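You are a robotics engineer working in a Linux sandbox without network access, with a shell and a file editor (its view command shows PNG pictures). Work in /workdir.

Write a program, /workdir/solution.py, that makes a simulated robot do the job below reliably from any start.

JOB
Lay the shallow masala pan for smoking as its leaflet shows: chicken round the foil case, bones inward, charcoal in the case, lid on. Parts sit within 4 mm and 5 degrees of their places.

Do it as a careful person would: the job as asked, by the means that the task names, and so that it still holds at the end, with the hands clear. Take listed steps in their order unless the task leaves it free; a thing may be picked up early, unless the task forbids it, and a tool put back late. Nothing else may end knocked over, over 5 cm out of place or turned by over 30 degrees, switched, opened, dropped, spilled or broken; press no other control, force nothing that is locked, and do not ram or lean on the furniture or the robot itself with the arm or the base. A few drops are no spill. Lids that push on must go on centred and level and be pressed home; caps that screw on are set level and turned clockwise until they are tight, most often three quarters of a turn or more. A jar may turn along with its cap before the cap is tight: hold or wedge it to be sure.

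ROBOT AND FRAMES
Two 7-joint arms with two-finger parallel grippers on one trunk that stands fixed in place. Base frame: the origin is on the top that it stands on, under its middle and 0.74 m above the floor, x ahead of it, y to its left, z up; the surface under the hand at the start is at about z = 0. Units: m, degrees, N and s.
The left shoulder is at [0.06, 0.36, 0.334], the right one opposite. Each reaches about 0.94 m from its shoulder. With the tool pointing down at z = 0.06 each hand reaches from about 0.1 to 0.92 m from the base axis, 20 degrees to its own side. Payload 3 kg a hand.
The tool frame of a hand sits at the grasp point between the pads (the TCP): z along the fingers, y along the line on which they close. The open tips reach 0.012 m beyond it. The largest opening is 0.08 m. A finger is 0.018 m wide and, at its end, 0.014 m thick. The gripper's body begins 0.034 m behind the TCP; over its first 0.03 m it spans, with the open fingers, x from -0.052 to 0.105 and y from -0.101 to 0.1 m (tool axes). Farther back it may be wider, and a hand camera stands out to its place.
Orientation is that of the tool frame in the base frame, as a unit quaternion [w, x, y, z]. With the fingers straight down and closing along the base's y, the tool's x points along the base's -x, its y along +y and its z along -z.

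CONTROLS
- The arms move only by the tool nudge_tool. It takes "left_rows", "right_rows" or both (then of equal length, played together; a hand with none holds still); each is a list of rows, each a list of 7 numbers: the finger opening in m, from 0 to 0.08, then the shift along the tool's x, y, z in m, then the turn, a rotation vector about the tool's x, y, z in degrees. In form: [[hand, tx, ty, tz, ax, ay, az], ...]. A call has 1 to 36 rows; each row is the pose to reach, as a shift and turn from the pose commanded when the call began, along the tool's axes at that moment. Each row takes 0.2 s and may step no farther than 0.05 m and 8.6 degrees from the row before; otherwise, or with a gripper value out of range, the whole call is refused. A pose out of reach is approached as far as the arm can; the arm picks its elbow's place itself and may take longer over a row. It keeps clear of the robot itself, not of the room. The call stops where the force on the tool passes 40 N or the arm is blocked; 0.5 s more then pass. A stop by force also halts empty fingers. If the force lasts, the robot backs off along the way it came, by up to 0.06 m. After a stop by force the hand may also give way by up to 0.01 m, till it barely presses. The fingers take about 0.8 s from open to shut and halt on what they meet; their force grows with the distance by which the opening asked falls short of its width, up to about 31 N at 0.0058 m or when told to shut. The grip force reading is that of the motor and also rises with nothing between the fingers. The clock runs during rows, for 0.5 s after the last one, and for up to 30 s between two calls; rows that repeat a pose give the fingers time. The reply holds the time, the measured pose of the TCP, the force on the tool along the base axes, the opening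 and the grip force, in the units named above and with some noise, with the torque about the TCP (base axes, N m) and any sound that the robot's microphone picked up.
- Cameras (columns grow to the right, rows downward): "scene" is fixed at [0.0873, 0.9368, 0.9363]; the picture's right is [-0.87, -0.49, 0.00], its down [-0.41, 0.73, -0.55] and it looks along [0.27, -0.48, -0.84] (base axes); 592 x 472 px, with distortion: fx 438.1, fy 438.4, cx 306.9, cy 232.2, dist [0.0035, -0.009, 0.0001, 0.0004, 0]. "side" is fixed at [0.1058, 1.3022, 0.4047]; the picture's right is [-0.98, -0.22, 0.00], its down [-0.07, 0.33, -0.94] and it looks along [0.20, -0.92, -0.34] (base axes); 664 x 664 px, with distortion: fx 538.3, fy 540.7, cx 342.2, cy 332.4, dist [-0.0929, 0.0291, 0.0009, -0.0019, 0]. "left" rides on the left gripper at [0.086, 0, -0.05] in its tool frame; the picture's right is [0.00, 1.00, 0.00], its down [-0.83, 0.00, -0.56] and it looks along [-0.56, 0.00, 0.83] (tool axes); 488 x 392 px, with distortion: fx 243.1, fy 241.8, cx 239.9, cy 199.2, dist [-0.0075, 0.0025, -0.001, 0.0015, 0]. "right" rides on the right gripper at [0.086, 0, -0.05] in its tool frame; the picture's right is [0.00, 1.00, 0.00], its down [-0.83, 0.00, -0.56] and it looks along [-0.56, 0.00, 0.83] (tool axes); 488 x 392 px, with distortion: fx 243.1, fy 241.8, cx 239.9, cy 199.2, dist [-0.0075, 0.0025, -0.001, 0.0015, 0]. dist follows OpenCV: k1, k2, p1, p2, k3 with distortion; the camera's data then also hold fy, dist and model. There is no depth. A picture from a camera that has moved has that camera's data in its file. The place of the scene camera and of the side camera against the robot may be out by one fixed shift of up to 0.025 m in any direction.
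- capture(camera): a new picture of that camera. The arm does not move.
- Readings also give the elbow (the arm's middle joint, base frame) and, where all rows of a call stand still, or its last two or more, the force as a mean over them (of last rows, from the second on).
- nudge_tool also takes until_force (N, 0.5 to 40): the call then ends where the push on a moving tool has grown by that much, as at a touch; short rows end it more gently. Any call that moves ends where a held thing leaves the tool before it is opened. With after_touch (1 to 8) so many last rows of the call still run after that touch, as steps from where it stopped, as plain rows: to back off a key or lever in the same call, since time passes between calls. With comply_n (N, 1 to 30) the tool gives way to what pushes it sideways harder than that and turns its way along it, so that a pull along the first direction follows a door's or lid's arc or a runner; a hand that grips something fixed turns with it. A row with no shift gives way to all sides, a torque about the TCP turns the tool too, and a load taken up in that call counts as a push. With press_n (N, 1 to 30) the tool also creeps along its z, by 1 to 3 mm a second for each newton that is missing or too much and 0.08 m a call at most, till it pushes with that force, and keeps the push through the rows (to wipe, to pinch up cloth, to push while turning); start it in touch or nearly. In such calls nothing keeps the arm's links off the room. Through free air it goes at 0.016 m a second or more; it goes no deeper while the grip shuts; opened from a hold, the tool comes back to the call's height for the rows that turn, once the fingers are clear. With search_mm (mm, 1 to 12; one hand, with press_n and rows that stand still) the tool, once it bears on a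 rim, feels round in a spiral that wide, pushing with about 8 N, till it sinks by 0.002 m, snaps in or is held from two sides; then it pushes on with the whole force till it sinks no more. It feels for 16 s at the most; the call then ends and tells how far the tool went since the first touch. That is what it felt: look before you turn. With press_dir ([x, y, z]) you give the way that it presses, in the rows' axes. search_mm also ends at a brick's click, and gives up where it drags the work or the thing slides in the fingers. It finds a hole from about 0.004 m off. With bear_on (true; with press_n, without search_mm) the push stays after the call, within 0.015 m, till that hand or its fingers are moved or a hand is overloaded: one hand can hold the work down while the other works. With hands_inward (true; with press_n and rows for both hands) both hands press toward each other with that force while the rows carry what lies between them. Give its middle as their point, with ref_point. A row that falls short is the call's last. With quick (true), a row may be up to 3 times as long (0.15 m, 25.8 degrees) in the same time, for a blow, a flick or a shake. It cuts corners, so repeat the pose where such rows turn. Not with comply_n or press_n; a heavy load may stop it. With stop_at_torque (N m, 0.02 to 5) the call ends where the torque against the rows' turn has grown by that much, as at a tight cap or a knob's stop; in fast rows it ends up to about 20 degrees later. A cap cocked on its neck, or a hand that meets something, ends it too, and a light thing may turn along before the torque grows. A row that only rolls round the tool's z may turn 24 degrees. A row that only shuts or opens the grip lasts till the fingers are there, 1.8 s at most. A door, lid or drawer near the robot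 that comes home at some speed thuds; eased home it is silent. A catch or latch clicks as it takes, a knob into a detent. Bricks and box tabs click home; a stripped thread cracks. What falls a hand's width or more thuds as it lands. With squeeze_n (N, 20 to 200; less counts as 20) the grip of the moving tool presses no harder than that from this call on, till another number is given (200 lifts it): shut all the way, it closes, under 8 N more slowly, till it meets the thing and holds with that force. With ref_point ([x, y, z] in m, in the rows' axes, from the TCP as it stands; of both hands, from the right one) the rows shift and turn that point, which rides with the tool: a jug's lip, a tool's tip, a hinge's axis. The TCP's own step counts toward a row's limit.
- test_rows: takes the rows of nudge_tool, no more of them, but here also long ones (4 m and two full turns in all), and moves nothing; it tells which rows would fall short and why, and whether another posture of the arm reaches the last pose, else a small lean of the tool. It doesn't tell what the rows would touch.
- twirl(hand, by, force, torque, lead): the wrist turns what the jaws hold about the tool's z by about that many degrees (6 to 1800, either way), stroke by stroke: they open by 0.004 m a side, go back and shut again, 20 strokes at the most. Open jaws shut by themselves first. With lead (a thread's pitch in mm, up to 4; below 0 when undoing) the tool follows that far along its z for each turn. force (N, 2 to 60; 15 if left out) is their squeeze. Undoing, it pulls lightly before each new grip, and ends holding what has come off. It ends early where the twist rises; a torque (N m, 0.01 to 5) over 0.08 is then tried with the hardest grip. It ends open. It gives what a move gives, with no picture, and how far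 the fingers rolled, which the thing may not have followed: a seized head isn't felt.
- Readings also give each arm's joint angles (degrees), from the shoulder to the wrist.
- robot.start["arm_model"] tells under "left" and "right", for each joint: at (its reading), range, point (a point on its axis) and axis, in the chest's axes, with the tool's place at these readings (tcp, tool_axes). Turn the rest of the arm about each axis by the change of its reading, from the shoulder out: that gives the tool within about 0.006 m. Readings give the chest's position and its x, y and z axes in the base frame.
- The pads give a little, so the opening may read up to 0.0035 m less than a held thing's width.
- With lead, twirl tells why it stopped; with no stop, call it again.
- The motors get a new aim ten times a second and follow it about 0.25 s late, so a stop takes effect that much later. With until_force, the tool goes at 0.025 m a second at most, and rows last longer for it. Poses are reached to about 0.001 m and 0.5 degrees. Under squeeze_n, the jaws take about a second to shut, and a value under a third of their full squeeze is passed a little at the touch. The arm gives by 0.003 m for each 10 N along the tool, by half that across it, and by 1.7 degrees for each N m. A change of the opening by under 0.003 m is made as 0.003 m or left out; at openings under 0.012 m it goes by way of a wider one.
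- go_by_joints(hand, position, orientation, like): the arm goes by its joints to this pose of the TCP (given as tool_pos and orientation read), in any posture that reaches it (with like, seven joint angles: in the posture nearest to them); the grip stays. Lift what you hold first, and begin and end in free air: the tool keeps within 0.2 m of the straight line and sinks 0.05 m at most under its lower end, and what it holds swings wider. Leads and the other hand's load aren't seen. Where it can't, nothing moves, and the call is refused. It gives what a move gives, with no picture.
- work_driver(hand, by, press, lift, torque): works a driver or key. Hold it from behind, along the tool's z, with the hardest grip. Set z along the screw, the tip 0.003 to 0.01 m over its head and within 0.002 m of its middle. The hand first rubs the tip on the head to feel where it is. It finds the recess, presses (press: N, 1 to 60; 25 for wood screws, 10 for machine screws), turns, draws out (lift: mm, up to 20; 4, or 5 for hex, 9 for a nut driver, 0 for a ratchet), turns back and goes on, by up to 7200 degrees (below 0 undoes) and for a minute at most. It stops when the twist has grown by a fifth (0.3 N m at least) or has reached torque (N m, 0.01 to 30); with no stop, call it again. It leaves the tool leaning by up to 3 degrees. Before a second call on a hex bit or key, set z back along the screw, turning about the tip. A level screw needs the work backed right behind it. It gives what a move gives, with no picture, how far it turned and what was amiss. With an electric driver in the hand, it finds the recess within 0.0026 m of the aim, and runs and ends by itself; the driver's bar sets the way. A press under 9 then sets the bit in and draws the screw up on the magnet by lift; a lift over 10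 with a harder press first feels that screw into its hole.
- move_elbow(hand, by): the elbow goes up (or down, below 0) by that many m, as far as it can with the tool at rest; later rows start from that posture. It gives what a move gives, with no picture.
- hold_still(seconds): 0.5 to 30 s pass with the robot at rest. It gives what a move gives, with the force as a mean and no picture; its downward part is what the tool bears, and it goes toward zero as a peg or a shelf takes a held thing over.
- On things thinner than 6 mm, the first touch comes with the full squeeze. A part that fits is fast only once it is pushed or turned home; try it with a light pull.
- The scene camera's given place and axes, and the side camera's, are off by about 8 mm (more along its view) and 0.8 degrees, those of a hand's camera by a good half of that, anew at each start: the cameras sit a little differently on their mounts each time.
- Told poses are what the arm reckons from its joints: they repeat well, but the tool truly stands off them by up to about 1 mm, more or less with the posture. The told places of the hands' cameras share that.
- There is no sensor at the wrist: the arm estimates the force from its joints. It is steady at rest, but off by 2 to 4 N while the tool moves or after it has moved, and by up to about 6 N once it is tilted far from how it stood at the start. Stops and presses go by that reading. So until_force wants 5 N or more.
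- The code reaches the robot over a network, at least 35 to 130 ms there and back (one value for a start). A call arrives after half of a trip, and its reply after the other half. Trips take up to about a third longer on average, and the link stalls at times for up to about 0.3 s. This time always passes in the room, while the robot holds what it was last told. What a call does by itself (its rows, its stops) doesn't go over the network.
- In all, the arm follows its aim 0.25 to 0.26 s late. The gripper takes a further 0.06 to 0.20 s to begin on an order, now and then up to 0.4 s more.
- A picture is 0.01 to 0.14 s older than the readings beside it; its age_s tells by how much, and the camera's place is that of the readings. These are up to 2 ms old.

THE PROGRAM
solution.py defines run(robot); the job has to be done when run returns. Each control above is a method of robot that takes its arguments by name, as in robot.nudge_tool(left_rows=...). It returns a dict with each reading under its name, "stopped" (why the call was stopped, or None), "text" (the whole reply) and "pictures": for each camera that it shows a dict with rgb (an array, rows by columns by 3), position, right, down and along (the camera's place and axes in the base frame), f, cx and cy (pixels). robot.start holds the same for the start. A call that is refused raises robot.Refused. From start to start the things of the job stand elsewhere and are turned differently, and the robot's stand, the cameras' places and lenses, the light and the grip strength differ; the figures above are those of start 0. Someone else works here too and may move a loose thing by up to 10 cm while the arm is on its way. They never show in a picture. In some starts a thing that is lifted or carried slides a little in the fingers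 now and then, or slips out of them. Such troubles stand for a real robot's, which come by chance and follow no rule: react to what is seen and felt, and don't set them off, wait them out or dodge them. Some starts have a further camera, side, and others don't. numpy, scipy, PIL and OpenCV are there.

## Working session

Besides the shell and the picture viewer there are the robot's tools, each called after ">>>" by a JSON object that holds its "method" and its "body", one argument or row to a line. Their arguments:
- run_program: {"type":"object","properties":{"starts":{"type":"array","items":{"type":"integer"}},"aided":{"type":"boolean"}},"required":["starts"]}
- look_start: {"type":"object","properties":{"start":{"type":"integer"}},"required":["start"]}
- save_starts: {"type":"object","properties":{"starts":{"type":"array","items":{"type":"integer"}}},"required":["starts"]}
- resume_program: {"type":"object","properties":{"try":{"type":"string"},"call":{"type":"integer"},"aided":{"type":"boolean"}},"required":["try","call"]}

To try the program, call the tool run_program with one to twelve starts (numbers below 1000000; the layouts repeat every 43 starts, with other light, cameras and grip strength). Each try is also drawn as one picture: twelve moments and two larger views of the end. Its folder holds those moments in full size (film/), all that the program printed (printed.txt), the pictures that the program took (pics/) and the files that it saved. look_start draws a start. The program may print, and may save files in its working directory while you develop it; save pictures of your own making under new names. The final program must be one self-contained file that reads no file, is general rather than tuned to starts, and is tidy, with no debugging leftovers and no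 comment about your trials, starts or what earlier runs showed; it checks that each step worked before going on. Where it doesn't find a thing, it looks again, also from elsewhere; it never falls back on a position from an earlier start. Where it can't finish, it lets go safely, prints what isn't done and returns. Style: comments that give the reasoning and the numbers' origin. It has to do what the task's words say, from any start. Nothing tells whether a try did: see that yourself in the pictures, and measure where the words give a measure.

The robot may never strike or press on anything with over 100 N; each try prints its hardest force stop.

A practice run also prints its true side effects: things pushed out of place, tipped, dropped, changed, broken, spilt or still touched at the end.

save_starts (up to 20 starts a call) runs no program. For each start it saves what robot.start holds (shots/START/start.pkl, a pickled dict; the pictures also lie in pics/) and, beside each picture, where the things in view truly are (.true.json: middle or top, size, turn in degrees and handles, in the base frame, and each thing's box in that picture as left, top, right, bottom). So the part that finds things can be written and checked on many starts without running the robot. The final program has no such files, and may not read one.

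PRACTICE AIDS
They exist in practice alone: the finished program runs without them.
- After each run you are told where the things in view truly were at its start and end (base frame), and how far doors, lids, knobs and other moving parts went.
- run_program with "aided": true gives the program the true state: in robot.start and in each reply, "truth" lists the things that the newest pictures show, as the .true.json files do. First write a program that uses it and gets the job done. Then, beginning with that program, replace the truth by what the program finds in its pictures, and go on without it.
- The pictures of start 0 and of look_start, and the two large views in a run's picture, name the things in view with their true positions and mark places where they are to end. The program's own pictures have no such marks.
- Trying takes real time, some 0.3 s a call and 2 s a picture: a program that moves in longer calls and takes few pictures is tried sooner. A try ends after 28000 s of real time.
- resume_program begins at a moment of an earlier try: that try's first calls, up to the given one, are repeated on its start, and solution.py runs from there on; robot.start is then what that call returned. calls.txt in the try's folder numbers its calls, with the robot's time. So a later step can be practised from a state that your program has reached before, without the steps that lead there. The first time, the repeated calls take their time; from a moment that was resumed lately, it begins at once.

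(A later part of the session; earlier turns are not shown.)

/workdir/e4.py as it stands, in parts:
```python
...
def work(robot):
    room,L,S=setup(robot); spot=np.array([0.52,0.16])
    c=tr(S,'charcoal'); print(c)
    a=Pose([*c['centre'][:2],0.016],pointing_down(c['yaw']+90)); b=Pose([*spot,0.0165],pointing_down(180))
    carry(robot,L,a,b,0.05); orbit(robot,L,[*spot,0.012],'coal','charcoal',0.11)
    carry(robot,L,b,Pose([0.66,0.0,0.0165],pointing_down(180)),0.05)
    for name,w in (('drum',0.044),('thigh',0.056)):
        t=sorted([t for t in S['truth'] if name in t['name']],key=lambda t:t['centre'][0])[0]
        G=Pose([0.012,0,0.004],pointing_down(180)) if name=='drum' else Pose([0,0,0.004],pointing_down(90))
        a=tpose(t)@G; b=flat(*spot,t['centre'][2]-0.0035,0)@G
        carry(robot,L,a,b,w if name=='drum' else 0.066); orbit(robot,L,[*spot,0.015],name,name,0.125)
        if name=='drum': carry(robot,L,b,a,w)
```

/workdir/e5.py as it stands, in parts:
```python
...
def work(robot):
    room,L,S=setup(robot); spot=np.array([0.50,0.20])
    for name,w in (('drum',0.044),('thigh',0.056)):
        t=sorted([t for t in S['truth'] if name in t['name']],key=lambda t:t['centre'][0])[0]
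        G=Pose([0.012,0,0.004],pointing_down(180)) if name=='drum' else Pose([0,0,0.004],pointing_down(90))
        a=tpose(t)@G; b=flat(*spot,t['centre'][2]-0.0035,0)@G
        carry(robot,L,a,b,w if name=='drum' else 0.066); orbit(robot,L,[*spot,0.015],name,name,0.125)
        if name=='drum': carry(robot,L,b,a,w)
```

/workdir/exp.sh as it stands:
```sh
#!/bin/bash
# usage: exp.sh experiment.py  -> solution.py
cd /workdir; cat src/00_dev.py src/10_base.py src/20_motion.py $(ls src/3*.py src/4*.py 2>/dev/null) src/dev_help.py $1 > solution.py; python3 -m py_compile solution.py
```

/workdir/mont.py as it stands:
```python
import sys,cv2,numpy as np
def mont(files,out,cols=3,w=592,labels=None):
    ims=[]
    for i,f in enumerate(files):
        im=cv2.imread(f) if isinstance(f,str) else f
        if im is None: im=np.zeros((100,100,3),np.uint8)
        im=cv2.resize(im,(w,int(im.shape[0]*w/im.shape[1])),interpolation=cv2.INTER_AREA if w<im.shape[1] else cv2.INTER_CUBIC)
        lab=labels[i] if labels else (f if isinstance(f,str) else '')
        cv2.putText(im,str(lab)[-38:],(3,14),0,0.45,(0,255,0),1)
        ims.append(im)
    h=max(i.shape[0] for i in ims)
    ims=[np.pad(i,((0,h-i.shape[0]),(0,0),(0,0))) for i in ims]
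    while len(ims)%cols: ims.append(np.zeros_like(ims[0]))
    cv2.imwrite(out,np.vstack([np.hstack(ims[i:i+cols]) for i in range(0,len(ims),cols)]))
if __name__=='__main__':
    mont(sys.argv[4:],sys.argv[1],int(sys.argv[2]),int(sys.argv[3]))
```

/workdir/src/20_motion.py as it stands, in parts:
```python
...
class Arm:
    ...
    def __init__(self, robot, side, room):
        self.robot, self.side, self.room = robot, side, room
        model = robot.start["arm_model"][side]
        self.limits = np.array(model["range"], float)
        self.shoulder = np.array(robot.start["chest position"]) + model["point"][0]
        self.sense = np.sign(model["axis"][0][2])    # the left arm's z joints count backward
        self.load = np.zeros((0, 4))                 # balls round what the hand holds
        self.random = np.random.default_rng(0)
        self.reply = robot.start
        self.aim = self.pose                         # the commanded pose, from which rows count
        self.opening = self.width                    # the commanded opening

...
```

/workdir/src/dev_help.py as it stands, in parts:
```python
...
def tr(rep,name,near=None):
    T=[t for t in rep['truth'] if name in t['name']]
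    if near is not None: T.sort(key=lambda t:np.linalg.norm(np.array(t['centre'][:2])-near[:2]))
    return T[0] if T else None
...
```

>>> {"method": "run_program", "body": {
  "starts": [34],
  "aided": true
}}

```text
start 34: the program crashed; ended at 190 s after 184 calls; force stops 0; side effects: dum coal is still touched; picture: runs/014_start34/film.png
truly, at the start (base frame, m): shallow masala pan middle [0.345, 0.45, 0.038], turned 0.0 degrees; marinated drumstick middle [0.23, 0.804, 0.019], turned -3.0 degrees; marinated drumstick middle [0.232, 0.736, 0.019], turned -3.0 degrees; marinated thigh chunk middle [0.233, 0.668, 0.02], turned -3.0 degrees; marinated drumstick middle [0.328, 0.806, 0.019], turned 1.0 degrees; marinated drumstick middle [0.33, 0.738, 0.019], turned 1.0 degrees; marinated thigh chunk middle [0.331, 0.67, 0.02], turned 1.0 degrees; marinated drumstick middle [0.426, 0.809, 0.019], turned 5.0 degrees; marinated drumstick middle [0.428, 0.741, 0.019], turned 5.0 degrees; marinated thigh chunk middle [0.429, 0.673, 0.02], turned 5.0 degrees; pleated foil case middle [0.607, 0.326, 0.015], turned -145.0 degrees; charcoal chunk middle [0.569, 0.129, 0.012], turned 9.0 degrees; domed pan lid middle [0.242, 0.144, 0.029], turned 0.0 degrees; green tikka cube middle [0.446, -0.055, 0.026], turned -83.0 degrees; green tikka cube middle [0.446, -0.125, 0.026], turned -97.0 degrees; orange tikka cube middle [0.379, -0.055, 0.026], turned -97.0 degrees
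truly, at the end (base frame, m): shallow masala pan middle [0.345, 0.45, 0.038], turned 0.0 degrees; marinated drumstick middle [0.23, 0.804, 0.019], turned -3.0 degrees; marinated drumstick middle [0.232, 0.736, 0.019], turned -3.0 degrees; marinated thigh chunk middle [0.233, 0.668, 0.02], turned -3.0 degrees; marinated drumstick middle [0.328, 0.806, 0.019], turned 1.0 degrees; marinated drumstick middle [0.33, 0.738, 0.019], turned 1.0 degrees; marinated thigh chunk middle [0.331, 0.67, 0.02], turned 1.0 degrees; marinated drumstick middle [0.426, 0.809, 0.019], turned 5.0 degrees; marinated drumstick middle [0.428, 0.741, 0.019], turned 5.0 degrees; marinated thigh chunk middle [0.429, 0.673, 0.02], turned 5.0 degrees; pleated foil case middle [0.607, 0.326, 0.015], turned -145.0 degrees; charcoal chunk middle [0.518, 0.16, 0.136], turned 90.0 degrees; domed pan lid middle [0.242, 0.144, 0.029], turned 0.0 degrees; green tikka cube middle [0.446, -0.055, 0.026], turned -83.0 degrees; orange tikka cube middle [0.379, -0.055, 0.026], turned -97.0 degrees; green tikka cube middle [0.446, -0.125, 0.026], turned -97.0 degrees
truly, parts that move: light switch rocker turns from -7 (shut) to 7 (open) degrees: 7 at the start, 7 to 7 on the way, 7 at the end
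  16. -36. 137.  76.  21. -86.] [-4. -1.  4.  0. -1. -1.  0.] None 169.7
leg [  64.   15.  -34.  140.  102.   15. -111.] [-4. -1.  5. -0. -0. -1. -1.] None 171.1
move [0.5198 0.1602 0.13  ] [ 0.3 -0.1 -0.2] 0.2 [  59.   14.  -30.  140.  102.   14. -111.] [0.5, -0.7, -0.5] 0.0799 None
test every row is in reach
move [0.5198 0.1602 0.0599] [-0.   0.3 -0. ] 0.2 [  60.   27.  -32.  135.  119.   21. -125.] [0.6, 0.6, 0.2] 0.0799 None
SNAP coal 135 25 [0.518, 0.16, 0.012] 90.0 92 [-0.001, 0.025] rel [  0.9   1.6 -47.9] -44.8 w 0.0799
move [0.5198 0.1602 0.13  ] [-0.3 -0.2 -0.1] 0.3 [  61.   14.  -31.  140.  102.   14. -111.] [0.4, -0.8, -1.6] 0.0799 None
grip 0.05 0.05 0.1 None
leg [ 61.  14. -33. 139.  80.  19. -80.] [-1. -0.  1. -0.  0. -0. -0.] None 178.1
leg [ 62.  14. -35. 138.  59.  24. -50.] [-3. -0.  3.  0. -1. -1.  1.] None 179.6
leg [ 63.  14. -37. 138.  38.  28. -19.] [-1. -0.  1.  0. -1. -1.  0.] None 181.1
leg [ 64.  14. -39. 137.  16.  33.  12.] [-2. -0.  2.  0. -2. -0.  1.] None 182.6
move [0.52 0.16 0.14] [-0.5 -1.   0.1] 0.1 [ 61.  14. -36. 137.  15.  33.  13.] [0.1, -1.3, 0.0] 0.05 None
test every row is in reach
move [0.52   0.16   0.0465] [-0.3 -0.2 -0.8] 0.0 [ 52.  28. -24. 134.  30.  23.   2.] [0.2, -0.5, 0.3] 0.05 None
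move [0.52   0.16   0.0165] [-0.6 -0.9 -0.1] 0.1 [ 49.  32. -20. 133.  33.  20.   0.] [0.5, -1.7, 0.7] 0.05 None
grip 0 0.0267 18.8 None
move [0.52 0.16 0.14] [-0.7 -0.2  0.3] 0.3 [ 61.  13. -36. 137.  15.  33.  13.] [0.5, -0.7, -1.1] 0.0267 None
Traceback (most recent call last):
  File "solution.py", line 415, in run
    try: work(robot)
         ~~~~^^^^^^^
  File "solution.py", line 443, in work
    carry(robot,L,b,Pose([0.66,0.0,0.0165],pointing_down(180)),0.05)
    ~~~~~^^^^^^^^^^^^^^^^^^^^^^^^^^^^^^^^^^^^^^^^^^^^^^^^^^^^^^^^^^^
  File "solution.py", line 437, in carry
    L.move(a.at_height(0.14)); L.travel([b.at_height(0.14),b]); L.move(b.at_height(b.p[2]+0.015)); L.move(b,step=0.003); L.set_grip(L.width+0.012); L.move(b.at_height(0.14),step=0.015)
                               ~~~~~~~~^^^^^^^^^^^^^^^^^^^^^^^
  File "solution.py", line 316, in travel
    raise Failed("the %s arm finds no way to %s" % (self.side, stroke[-1].p.round(3)))
<run_path>.Failed: the left arm finds no way to [0.66  0.    0.016]
```

```bash
cd /workdir; grep -E "^(SNAP|SKIP|REF|test [^e])" runs/014_start34/printed.txt | cut -c1-90 | awk 'NR%6==1 || /SKIP|REF|test/'
```

```text
SNAP coal 180 85 [0.518, 0.16, 0.012] 90.0 92 [-0.001, 0.025] rel [ 44.2  -0.7 -24.4] -90.
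SNAP coal 270 55 [0.518, 0.16, 0.012] 90.0 92 [-0.001, 0.025] rel [ 23.5  -2.9 -41.5] -179
SNAP coal 0 25 [0.518, 0.16, 0.012] 90.0 92 [-0.001, 0.025] rel [ -2.    0.1 -48. ] 90.4 w
SNAP coal 135 55 [0.518, 0.16, 0.012] 90.0 92 [-0.001, 0.025] rel [ 25.9   1.8 -41.8] -44.
```

```bash
cd /workdir; python3 - <<'E'
s=open('e4.py').read()
a=s.index("    c=tr(S,'charcoal')"); b=s.index("    for name,w in")
open('e5.py','w').write((s[:a]+s[b:]).replace('[0.52,0.16]','[0.50,0.20]'))
E
./exp.sh e5.py
python3 - <<'E'
import pickle,numpy as np,cv2
from mont import mont
L=pickle.load(open('runs/014_start34/log.pkl','rb'))
ims=[];lab=[]
for tag,r in L:
    if tag.startswith('coal'):
        im=r['pictures']['left']['rgb'][200-70:200+70,240-70:240+70,::-1]
        ims.append((255*(im/255.)**0.5).astype(np.uint8)); lab.append(tag)
mont(ims,'v/a.png',5,380,lab); print(L[1][1]['pictures']['left'].keys())
E
```

```text
dict_keys(['position', 'right', 'down', 'along', 'f', 'cx', 'cy', 'fy', 'dist', 'model', 'age_s', 'rgb'])
```

View /workdir/v/a.png

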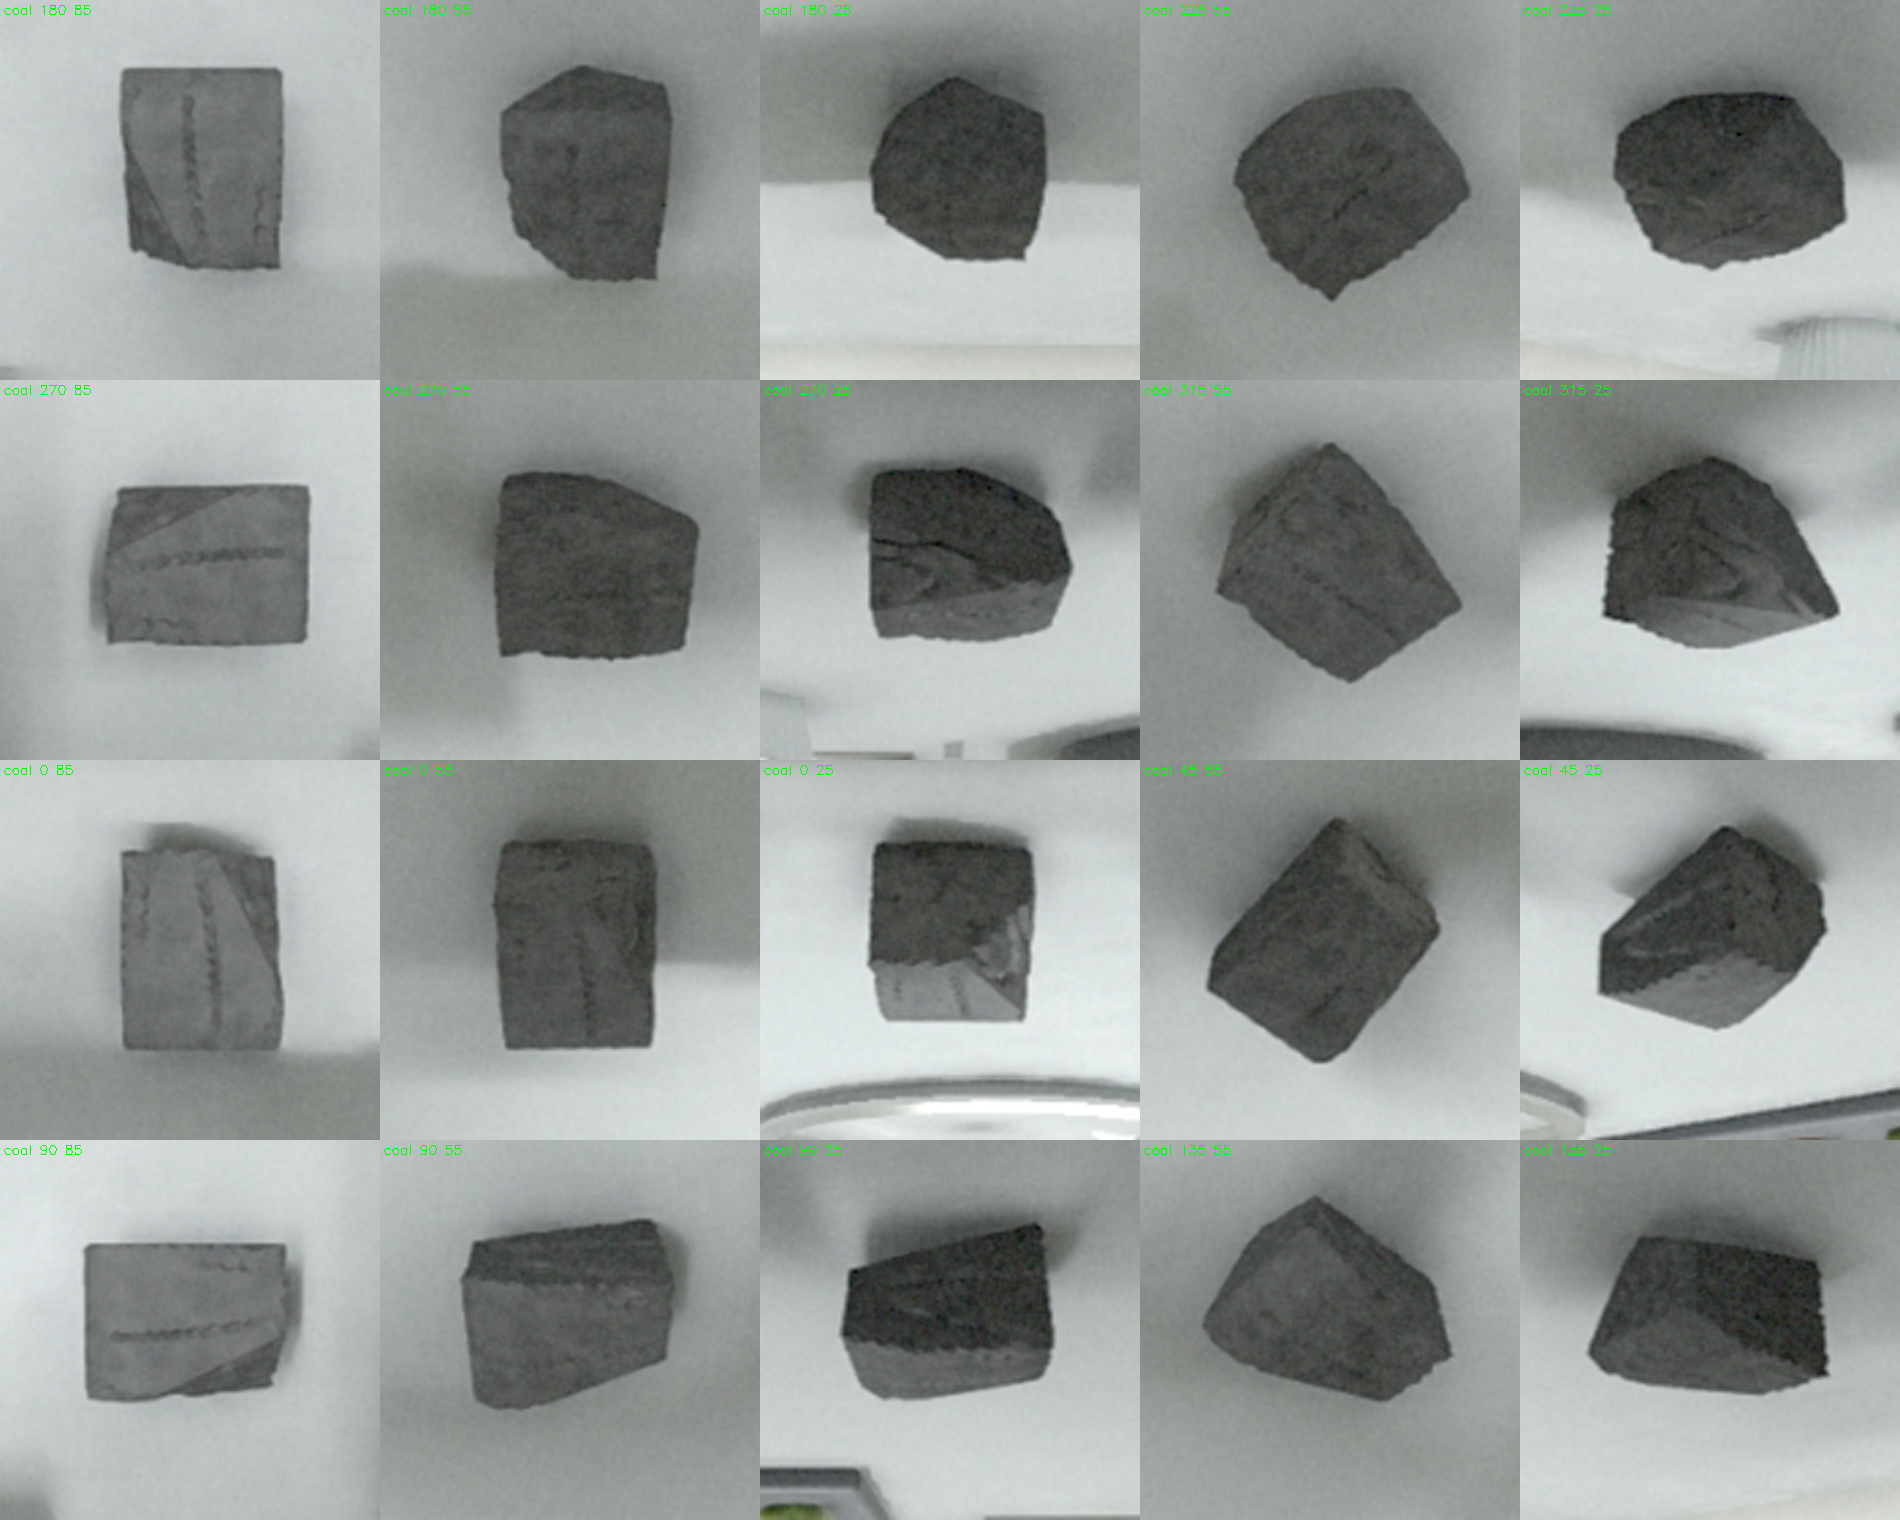

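>>> {"method": "run_program", "body": {
  "starts": [36],
  "aided": true
}}

```text
start 36: the program crashed; ended at 4 s after 3 calls; force stops 0; side effects: none; picture: runs/015_start36/film.png
truly, at the start (base frame, m): shallow masala pan middle [0.34, 0.455, 0.038], turned -2.0 degrees; marinated drumstick middle [0.13, 0.812, 0.019], turned -4.0 degrees; marinated drumstick middle [0.13, 0.744, 0.019], turned -4.0 degrees; marinated thigh chunk middle [0.128, 0.676, 0.02], turned -4.0 degrees; marinated drumstick middle [0.228, 0.812, 0.019], turned 0.0 degrees; marinated drumstick middle [0.228, 0.744, 0.019], turned 0.0 degrees; marinated thigh chunk middle [0.226, 0.675, 0.02], turned 0.0 degrees; marinated drumstick middle [0.326, 0.811, 0.019], turned 4.0 degrees; marinated drumstick middle [0.326, 0.743, 0.019], turned 4.0 degrees; marinated thigh chunk middle [0.324, 0.675, 0.02], turned 4.0 degrees; pleated foil case middle [0.485, 0.172, 0.015], turned 26.0 degrees; charcoal chunk middle [0.588, 0.342, 0.012], turned -96.0 degrees; domed pan lid middle [0.242, 0.149, 0.029], turned -97.0 degrees; green tikka cube middle [0.446, -0.055, 0.026], turned -83.0 degrees; orange tikka cube middle [0.378, -0.055, 0.026], turned -97.0 degrees; green tikka cube middle [0.446, -0.125, 0.026], turned -97.0 degrees
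truly, at the end (base frame, m): shallow masala pan middle [0.34, 0.455, 0.038], turned -2.0 degrees; marinated drumstick middle [0.13, 0.812, 0.019], turned -4.0 degrees; marinated drumstick middle [0.13, 0.744, 0.019], turned -4.0 degrees; marinated thigh chunk middle [0.128, 0.676, 0.02], turned -4.0 degrees; marinated drumstick middle [0.228, 0.812, 0.019], turned 0.0 degrees; marinated drumstick middle [0.228, 0.744, 0.019], turned 0.0 degrees; marinated thigh chunk middle [0.226, 0.675, 0.02], turned 0.0 degrees; marinated drumstick middle [0.326, 0.811, 0.019], turned 4.0 degrees; marinated drumstick middle [0.326, 0.743, 0.019], turned 4.0 degrees; marinated thigh chunk middle [0.324, 0.675, 0.02], turned 4.0 degrees; pleated foil case middle [0.485, 0.172, 0.015], turned 26.0 degrees; charcoal chunk middle [0.588, 0.342, 0.012], turned -96.0 degrees; domed pan lid middle [0.242, 0.149, 0.029], turned -97.0 degrees; kebab stand leaflet middle [0.634, -0.38, 0.133], turned -90.0 degrees; iron drip dish middle [0.335, -0.36, 0.014], turned -90.0 degrees; skewer peg board middle [0.345, -0.535, 0.012], turned -90.0 degrees
leg [ 18. -14.  -1. 133.  -3.  60.  19.] [-1.  0.  0. -0.  0.  0. -0.] None 1.6
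leg [ -2. -38.  -7. 150.  -4.  68.  -6.] [ 0.  0.  0. -0.  0.  0.  0.] None 3.9
Traceback (most recent call last):
  File "solution.py", line 415, in run
    try: work(robot)
         ~~~~^^^^^^^
  File "solution.py", line 439, in work
    room,L,S=setup(robot); spot=np.array([0.50,0.20])
             ~~~~~^^^^^^^
  File "solution.py", line 424, in setup
    park(room)
    ~~~~^^^^^^
  File "solution.py", line 402, in park
    R=room.arms['right']; R.travel([Pose([0.40,-0.42,0.36],pointing_down(180))])
                          ~~~~~~~~^^^^^^^^^^^^^^^^^^^^^^^^^^^^^^^^^^^^^^^^^^^^^^
  File "solution.py", line 313, in travel
    self.move(stroke[0])
    ~~~~~~~~~^^^^^^^^^^^
  File "solution.py", line 358, in move
    self.reply = self.robot.nudge_tool(**{self.side + "_rows": self.rows(poses, step)}, **limits)
                 ~~~~~~~~~~~~~~~~~~~~~^^^^^^^^^^^^^^^^^^^^^^^^^^^^^^^^^^^^^^^^^^^^^^^^^^^^^^^^^^^
Refused: 0.0801 is not a number from 0 to 0.08
```

```bash
cd /workdir; sed -i 's/self.opening = self.width                    # the commanded opening/self.opening = min(self.width, 0.08)         # the commanded opening/' src/20_motion.py; sed -i 's/\[0.50,0.20\]/[0.48,0.215]/' e5.py; ./exp.sh e5.py
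```

```text
(no output)
```

>>> {"method": "run_program", "body": {
  "starts": [34],
  "aided": true
}}

```text
start 34: the program ran to its end; ended at 353 s after 357 calls; force stops 0; side effects: none; picture: runs/016_start34/film.png
truly, at the start (base frame, m): shallow masala pan middle [0.345, 0.45, 0.038], turned 0.0 degrees; marinated drumstick middle [0.23, 0.804, 0.019], turned -3.0 degrees; marinated drumstick middle [0.232, 0.736, 0.019], turned -3.0 degrees; marinated thigh chunk middle [0.233, 0.668, 0.02], turned -3.0 degrees; marinated drumstick middle [0.328, 0.806, 0.019], turned 1.0 degrees; marinated drumstick middle [0.33, 0.738, 0.019], turned 1.0 degrees; marinated thigh chunk middle [0.331, 0.67, 0.02], turned 1.0 degrees; marinated drumstick middle [0.426, 0.809, 0.019], turned 5.0 degrees; marinated drumstick middle [0.428, 0.741, 0.019], turned 5.0 degrees; marinated thigh chunk middle [0.429, 0.673, 0.02], turned 5.0 degrees; pleated foil case middle [0.607, 0.326, 0.015], turned -145.0 degrees; charcoal chunk middle [0.569, 0.129, 0.012], turned 9.0 degrees; domed pan lid middle [0.242, 0.144, 0.029], turned 0.0 degrees; green tikka cube middle [0.446, -0.055, 0.026], turned -83.0 degrees; green tikka cube middle [0.446, -0.125, 0.026], turned -97.0 degrees; orange tikka cube middle [0.379, -0.055, 0.026], turned -97.0 degrees
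truly, at the end (base frame, m): shallow masala pan middle [0.345, 0.45, 0.038], turned 0.0 degrees; marinated drumstick middle [0.227, 0.805, 0.019], turned -1.0 degrees; marinated drumstick middle [0.232, 0.736, 0.019], turned -3.0 degrees; marinated thigh chunk middle [0.481, 0.214, 0.016], turned 0.0 degrees; marinated drumstick middle [0.328, 0.806, 0.019], turned 1.0 degrees; marinated drumstick middle [0.33, 0.738, 0.019], turned 1.0 degrees; marinated thigh chunk middle [0.331, 0.67, 0.02], turned 1.0 degrees; marinated drumstick middle [0.426, 0.809, 0.019], turned 5.0 degrees; marinated drumstick middle [0.428, 0.741, 0.019], turned 5.0 degrees; marinated thigh chunk middle [0.429, 0.673, 0.02], turned 5.0 degrees; pleated foil case middle [0.607, 0.326, 0.015], turned -145.0 degrees; charcoal chunk middle [0.569, 0.129, 0.012], turned 9.0 degrees; domed pan lid middle [0.242, 0.144, 0.029], turned 0.0 degrees; green tikka cube middle [0.446, -0.055, 0.026], turned -83.0 degrees; orange tikka cube middle [0.379, -0.055, 0.026], turned -97.0 degrees; paneer cube middle [0.312, -0.055, 0.022], turned -97.0 degrees
16.  -38. -101.  143.  -57.   45.  -30.] [-0. -0.  0.  0. -1.  0.  1.] None 332.6
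move [0.48   0.1998 0.13  ] [-0.1 -0.3 -0.1] 0.3 [ 116.  -39. -101.  143.  -58.   46.  -30.] [0.5, -1.3, -0.4] 0.0794 None
test every row is in reach
move [0.48   0.1998 0.0689] [ 0.2  0.3 -0.5] 0.3 [ 127.  -43. -115.  141.  -68.   40.  -24.] [-0.2, -0.4, 1.2] 0.0794 None
SNAP thigh 90 55 [0.481, 0.214, 0.016] 0.0 0 [0.0, 0.032] rel [ 13.9  -0.7 -52.4] -89.7 w 0.0794
move [0.48   0.1998 0.13  ] [ 0.   0.2 -0.1] 0.4 [ 116.  -39. -101.  143.  -58.   45.  -30.] [0.6, -0.7, -0.4] 0.0794 None
leg [  99.  -55. -104.  149.  -50.   29.  -54.] [ 0.  0. -0.  0.  1. -0. -1.] None 337.2
move [0.48   0.2288 0.13  ] [-0.1 -0.  -0.1] 0.2 [  99.  -54. -104.  149.  -49.   29.  -55.] [0.4, -1.1, -0.8] 0.0794 None
test every row is in reach
move [0.48   0.2288 0.0693] [-0.1 -0.  -0.4] 0.2 [ 109.  -55. -118.  146.  -55.   22.  -54.] [0.2, -0.4, 2.1] 0.0794 None
SNAP thigh 90 25 [0.481, 0.214, 0.016] 0.0 0 [0.0, 0.032] rel [-14.8  -1.1 -52.9] -90.0 w 0.0794
move [0.48   0.2288 0.13  ] [-0.4  0.1  0.1] 0.2 [  99.  -54. -104.  149.  -48.   29.  -55.] [0.1, -1.3, -1.2] 0.0794 None
leg [ 110.  -42. -105.  146.  -49.   34.  -23.] [ 0.  0. -0.  0.  1. -1. -0.] None 341.9
leg [ 120.  -30. -106.  143.  -49.   39.    9.] [-0.  0.  0.  0. -0. -0.  0.] None 343.4
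move [0.4907 0.2043 0.13  ] [-0.6  0.  -0.4] 0.3 [ 120.  -30. -106.  143.  -49.   39.    9.] [-0.7, 0.3, 0.0] 0.0794 None
test every row is in reach
move [0.4907 0.2043 0.0689] [-1.3 -0.3 -1.3] 0.3 [ 133.  -36. -122.  140.  -60.   34.   16.] [-0.1, -0.5, 0.7] 0.0794 None
SNAP thigh 135 55 [0.481, 0.214, 0.016] 0.0 0 [0.0, 0.032] rel [ 13.   -1.1 -51.6] -135.1 w 0.0794
move [0.4907 0.2043 0.13  ] [-1.1  0.2 -0.4] 0.3 [ 120.  -30. -105.  143.  -49.   39.    9.] [0.3, -0.1, -0.2] 0.0794 None
leg [ 110.  -40. -106.  147.  -78.   29.   24.] [ 0.  0. -0.  0.  0. -0.  0.] None 348.2
leg [ 100.  -49. -107.  151. -107.   19.   39.] [-1. -1.  0.  0. -0.  1. -0.] None 349.7
move [0.4702 0.2248 0.13  ] [ 0.3  0.2 -0.1] 0.3 [  99.  -50. -106.  152. -107.   20.   39.] [0.2, 0.3, -0.6] 0.0794 None
test every row is in reach
move [0.4702 0.2248 0.0693] [-1.  -0.8 -0.8] 0.4 [ 106.  -60. -116.  147. -121.   24.   44.] [0.2, -0.1, -0.1] 0.0794 None
SNAP thigh 135 25 [0.481, 0.214, 0.016] 0.0 0 [0.0, 0.032] rel [-15.4  -1.2 -52.5] -135.2 w 0.0794
move [0.4702 0.2248 0.13  ] [-0.4 -0.2 -0.2] 0.3 [ 100.  -50. -106.  152. -106.   20.   38.] [-0.6, 0.2, -2.7] 0.0794 None
```

```bash
cd /workdir; grep -E "^(SNAP|SKIP|REF|test [^e])" runs/016_start34/printed.txt | cut -c1-70 | awk 'NR%10==1 || /SKIP|REF|test/'
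```

```text
SNAP drum 180 85 [0.48, 0.215, 0.015] 2.0 0 [0.0, 0.031] rel [ 40.6  -
SNAP drum 0 85 [0.48, 0.215, 0.015] 2.0 0 [0.0, 0.031] rel [ 40.1  -0.
SNAP thigh 180 85 [0.481, 0.214, 0.016] 0.0 0 [0.0, 0.032] rel [ 38.8 
SNAP thigh 0 85 [0.481, 0.214, 0.016] 0.0 0 [0.0, 0.032] rel [ 40.4  -
```

```bash
cd /workdir; python3 - <<'E'
import pickle,numpy as np,cv2
from mont import mont
L=pickle.load(open('runs/016_start34/log.pkl','rb'))
ims=[];lab=[]
for tag,r in L:
    if tag[:4] in('drum','thig') and tag.split()[1] in ('180','270','0','90'):
        im=r['pictures']['left']['rgb'][200-100:200+100,240-100:240+100,::-1]
        ims.append((255*(im/255.)**0.8).astype(np.uint8)); lab.append(tag)
mont(ims,'v/a.png',6,320,lab)
E
```

```text
(no output)
```

View /workdir/v/a.png

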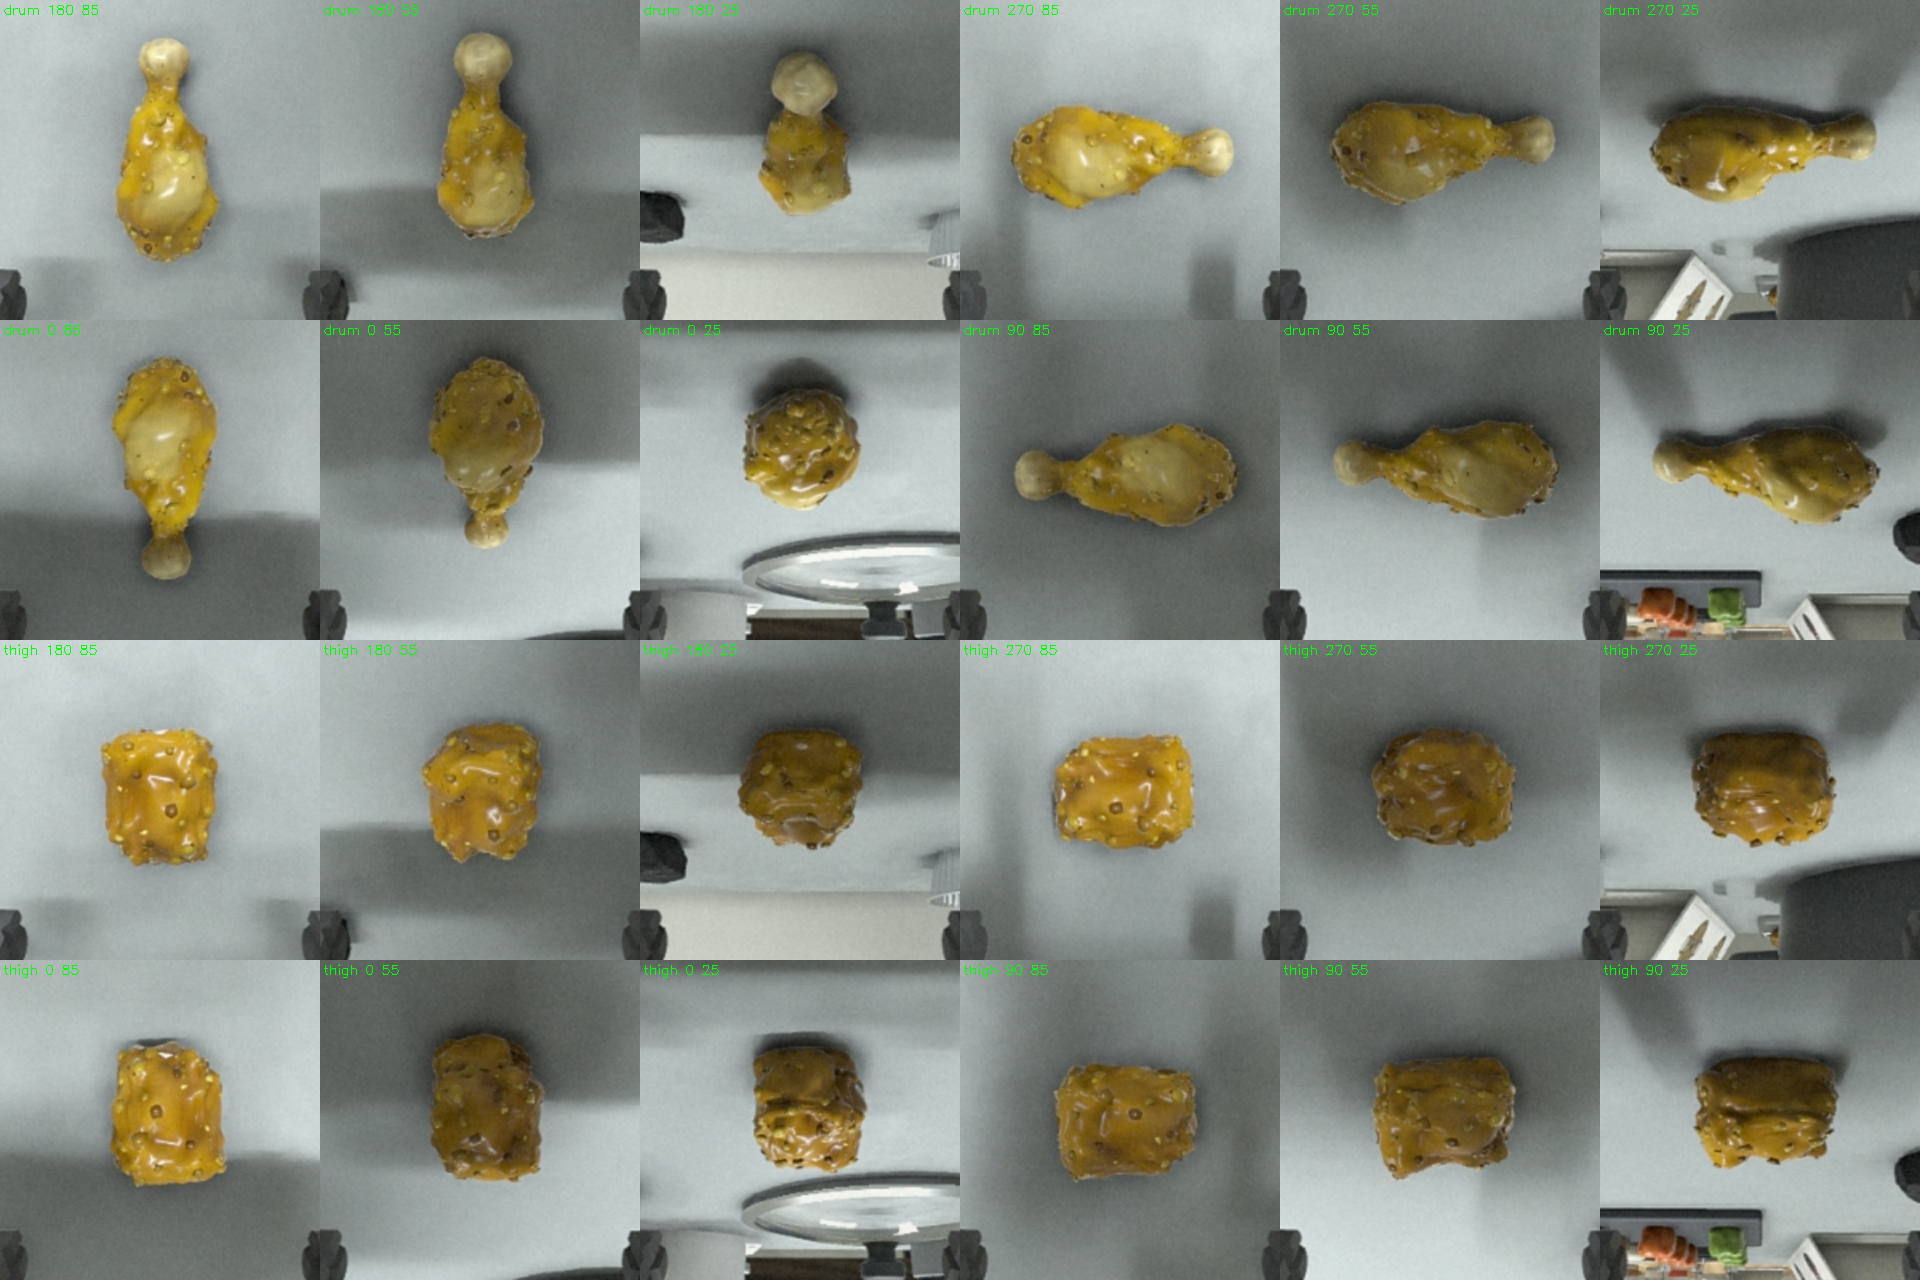

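```bash
cd /workdir; python3 - <<'E'
import pickle,numpy as np,cv2
from mont import mont
L=dict(pickle.load(open('runs/011_start1/log.pkl','rb')))
tags=['5 over','5 near','5 down','5 open','5 off','5 set','4 off','4 set','3 off']
mont([L[t]['pictures']['left']['rgb'][...,::-1].copy() for t in tags],'v/a.png',3,640,tags)
E
```

```text
(no output)
```

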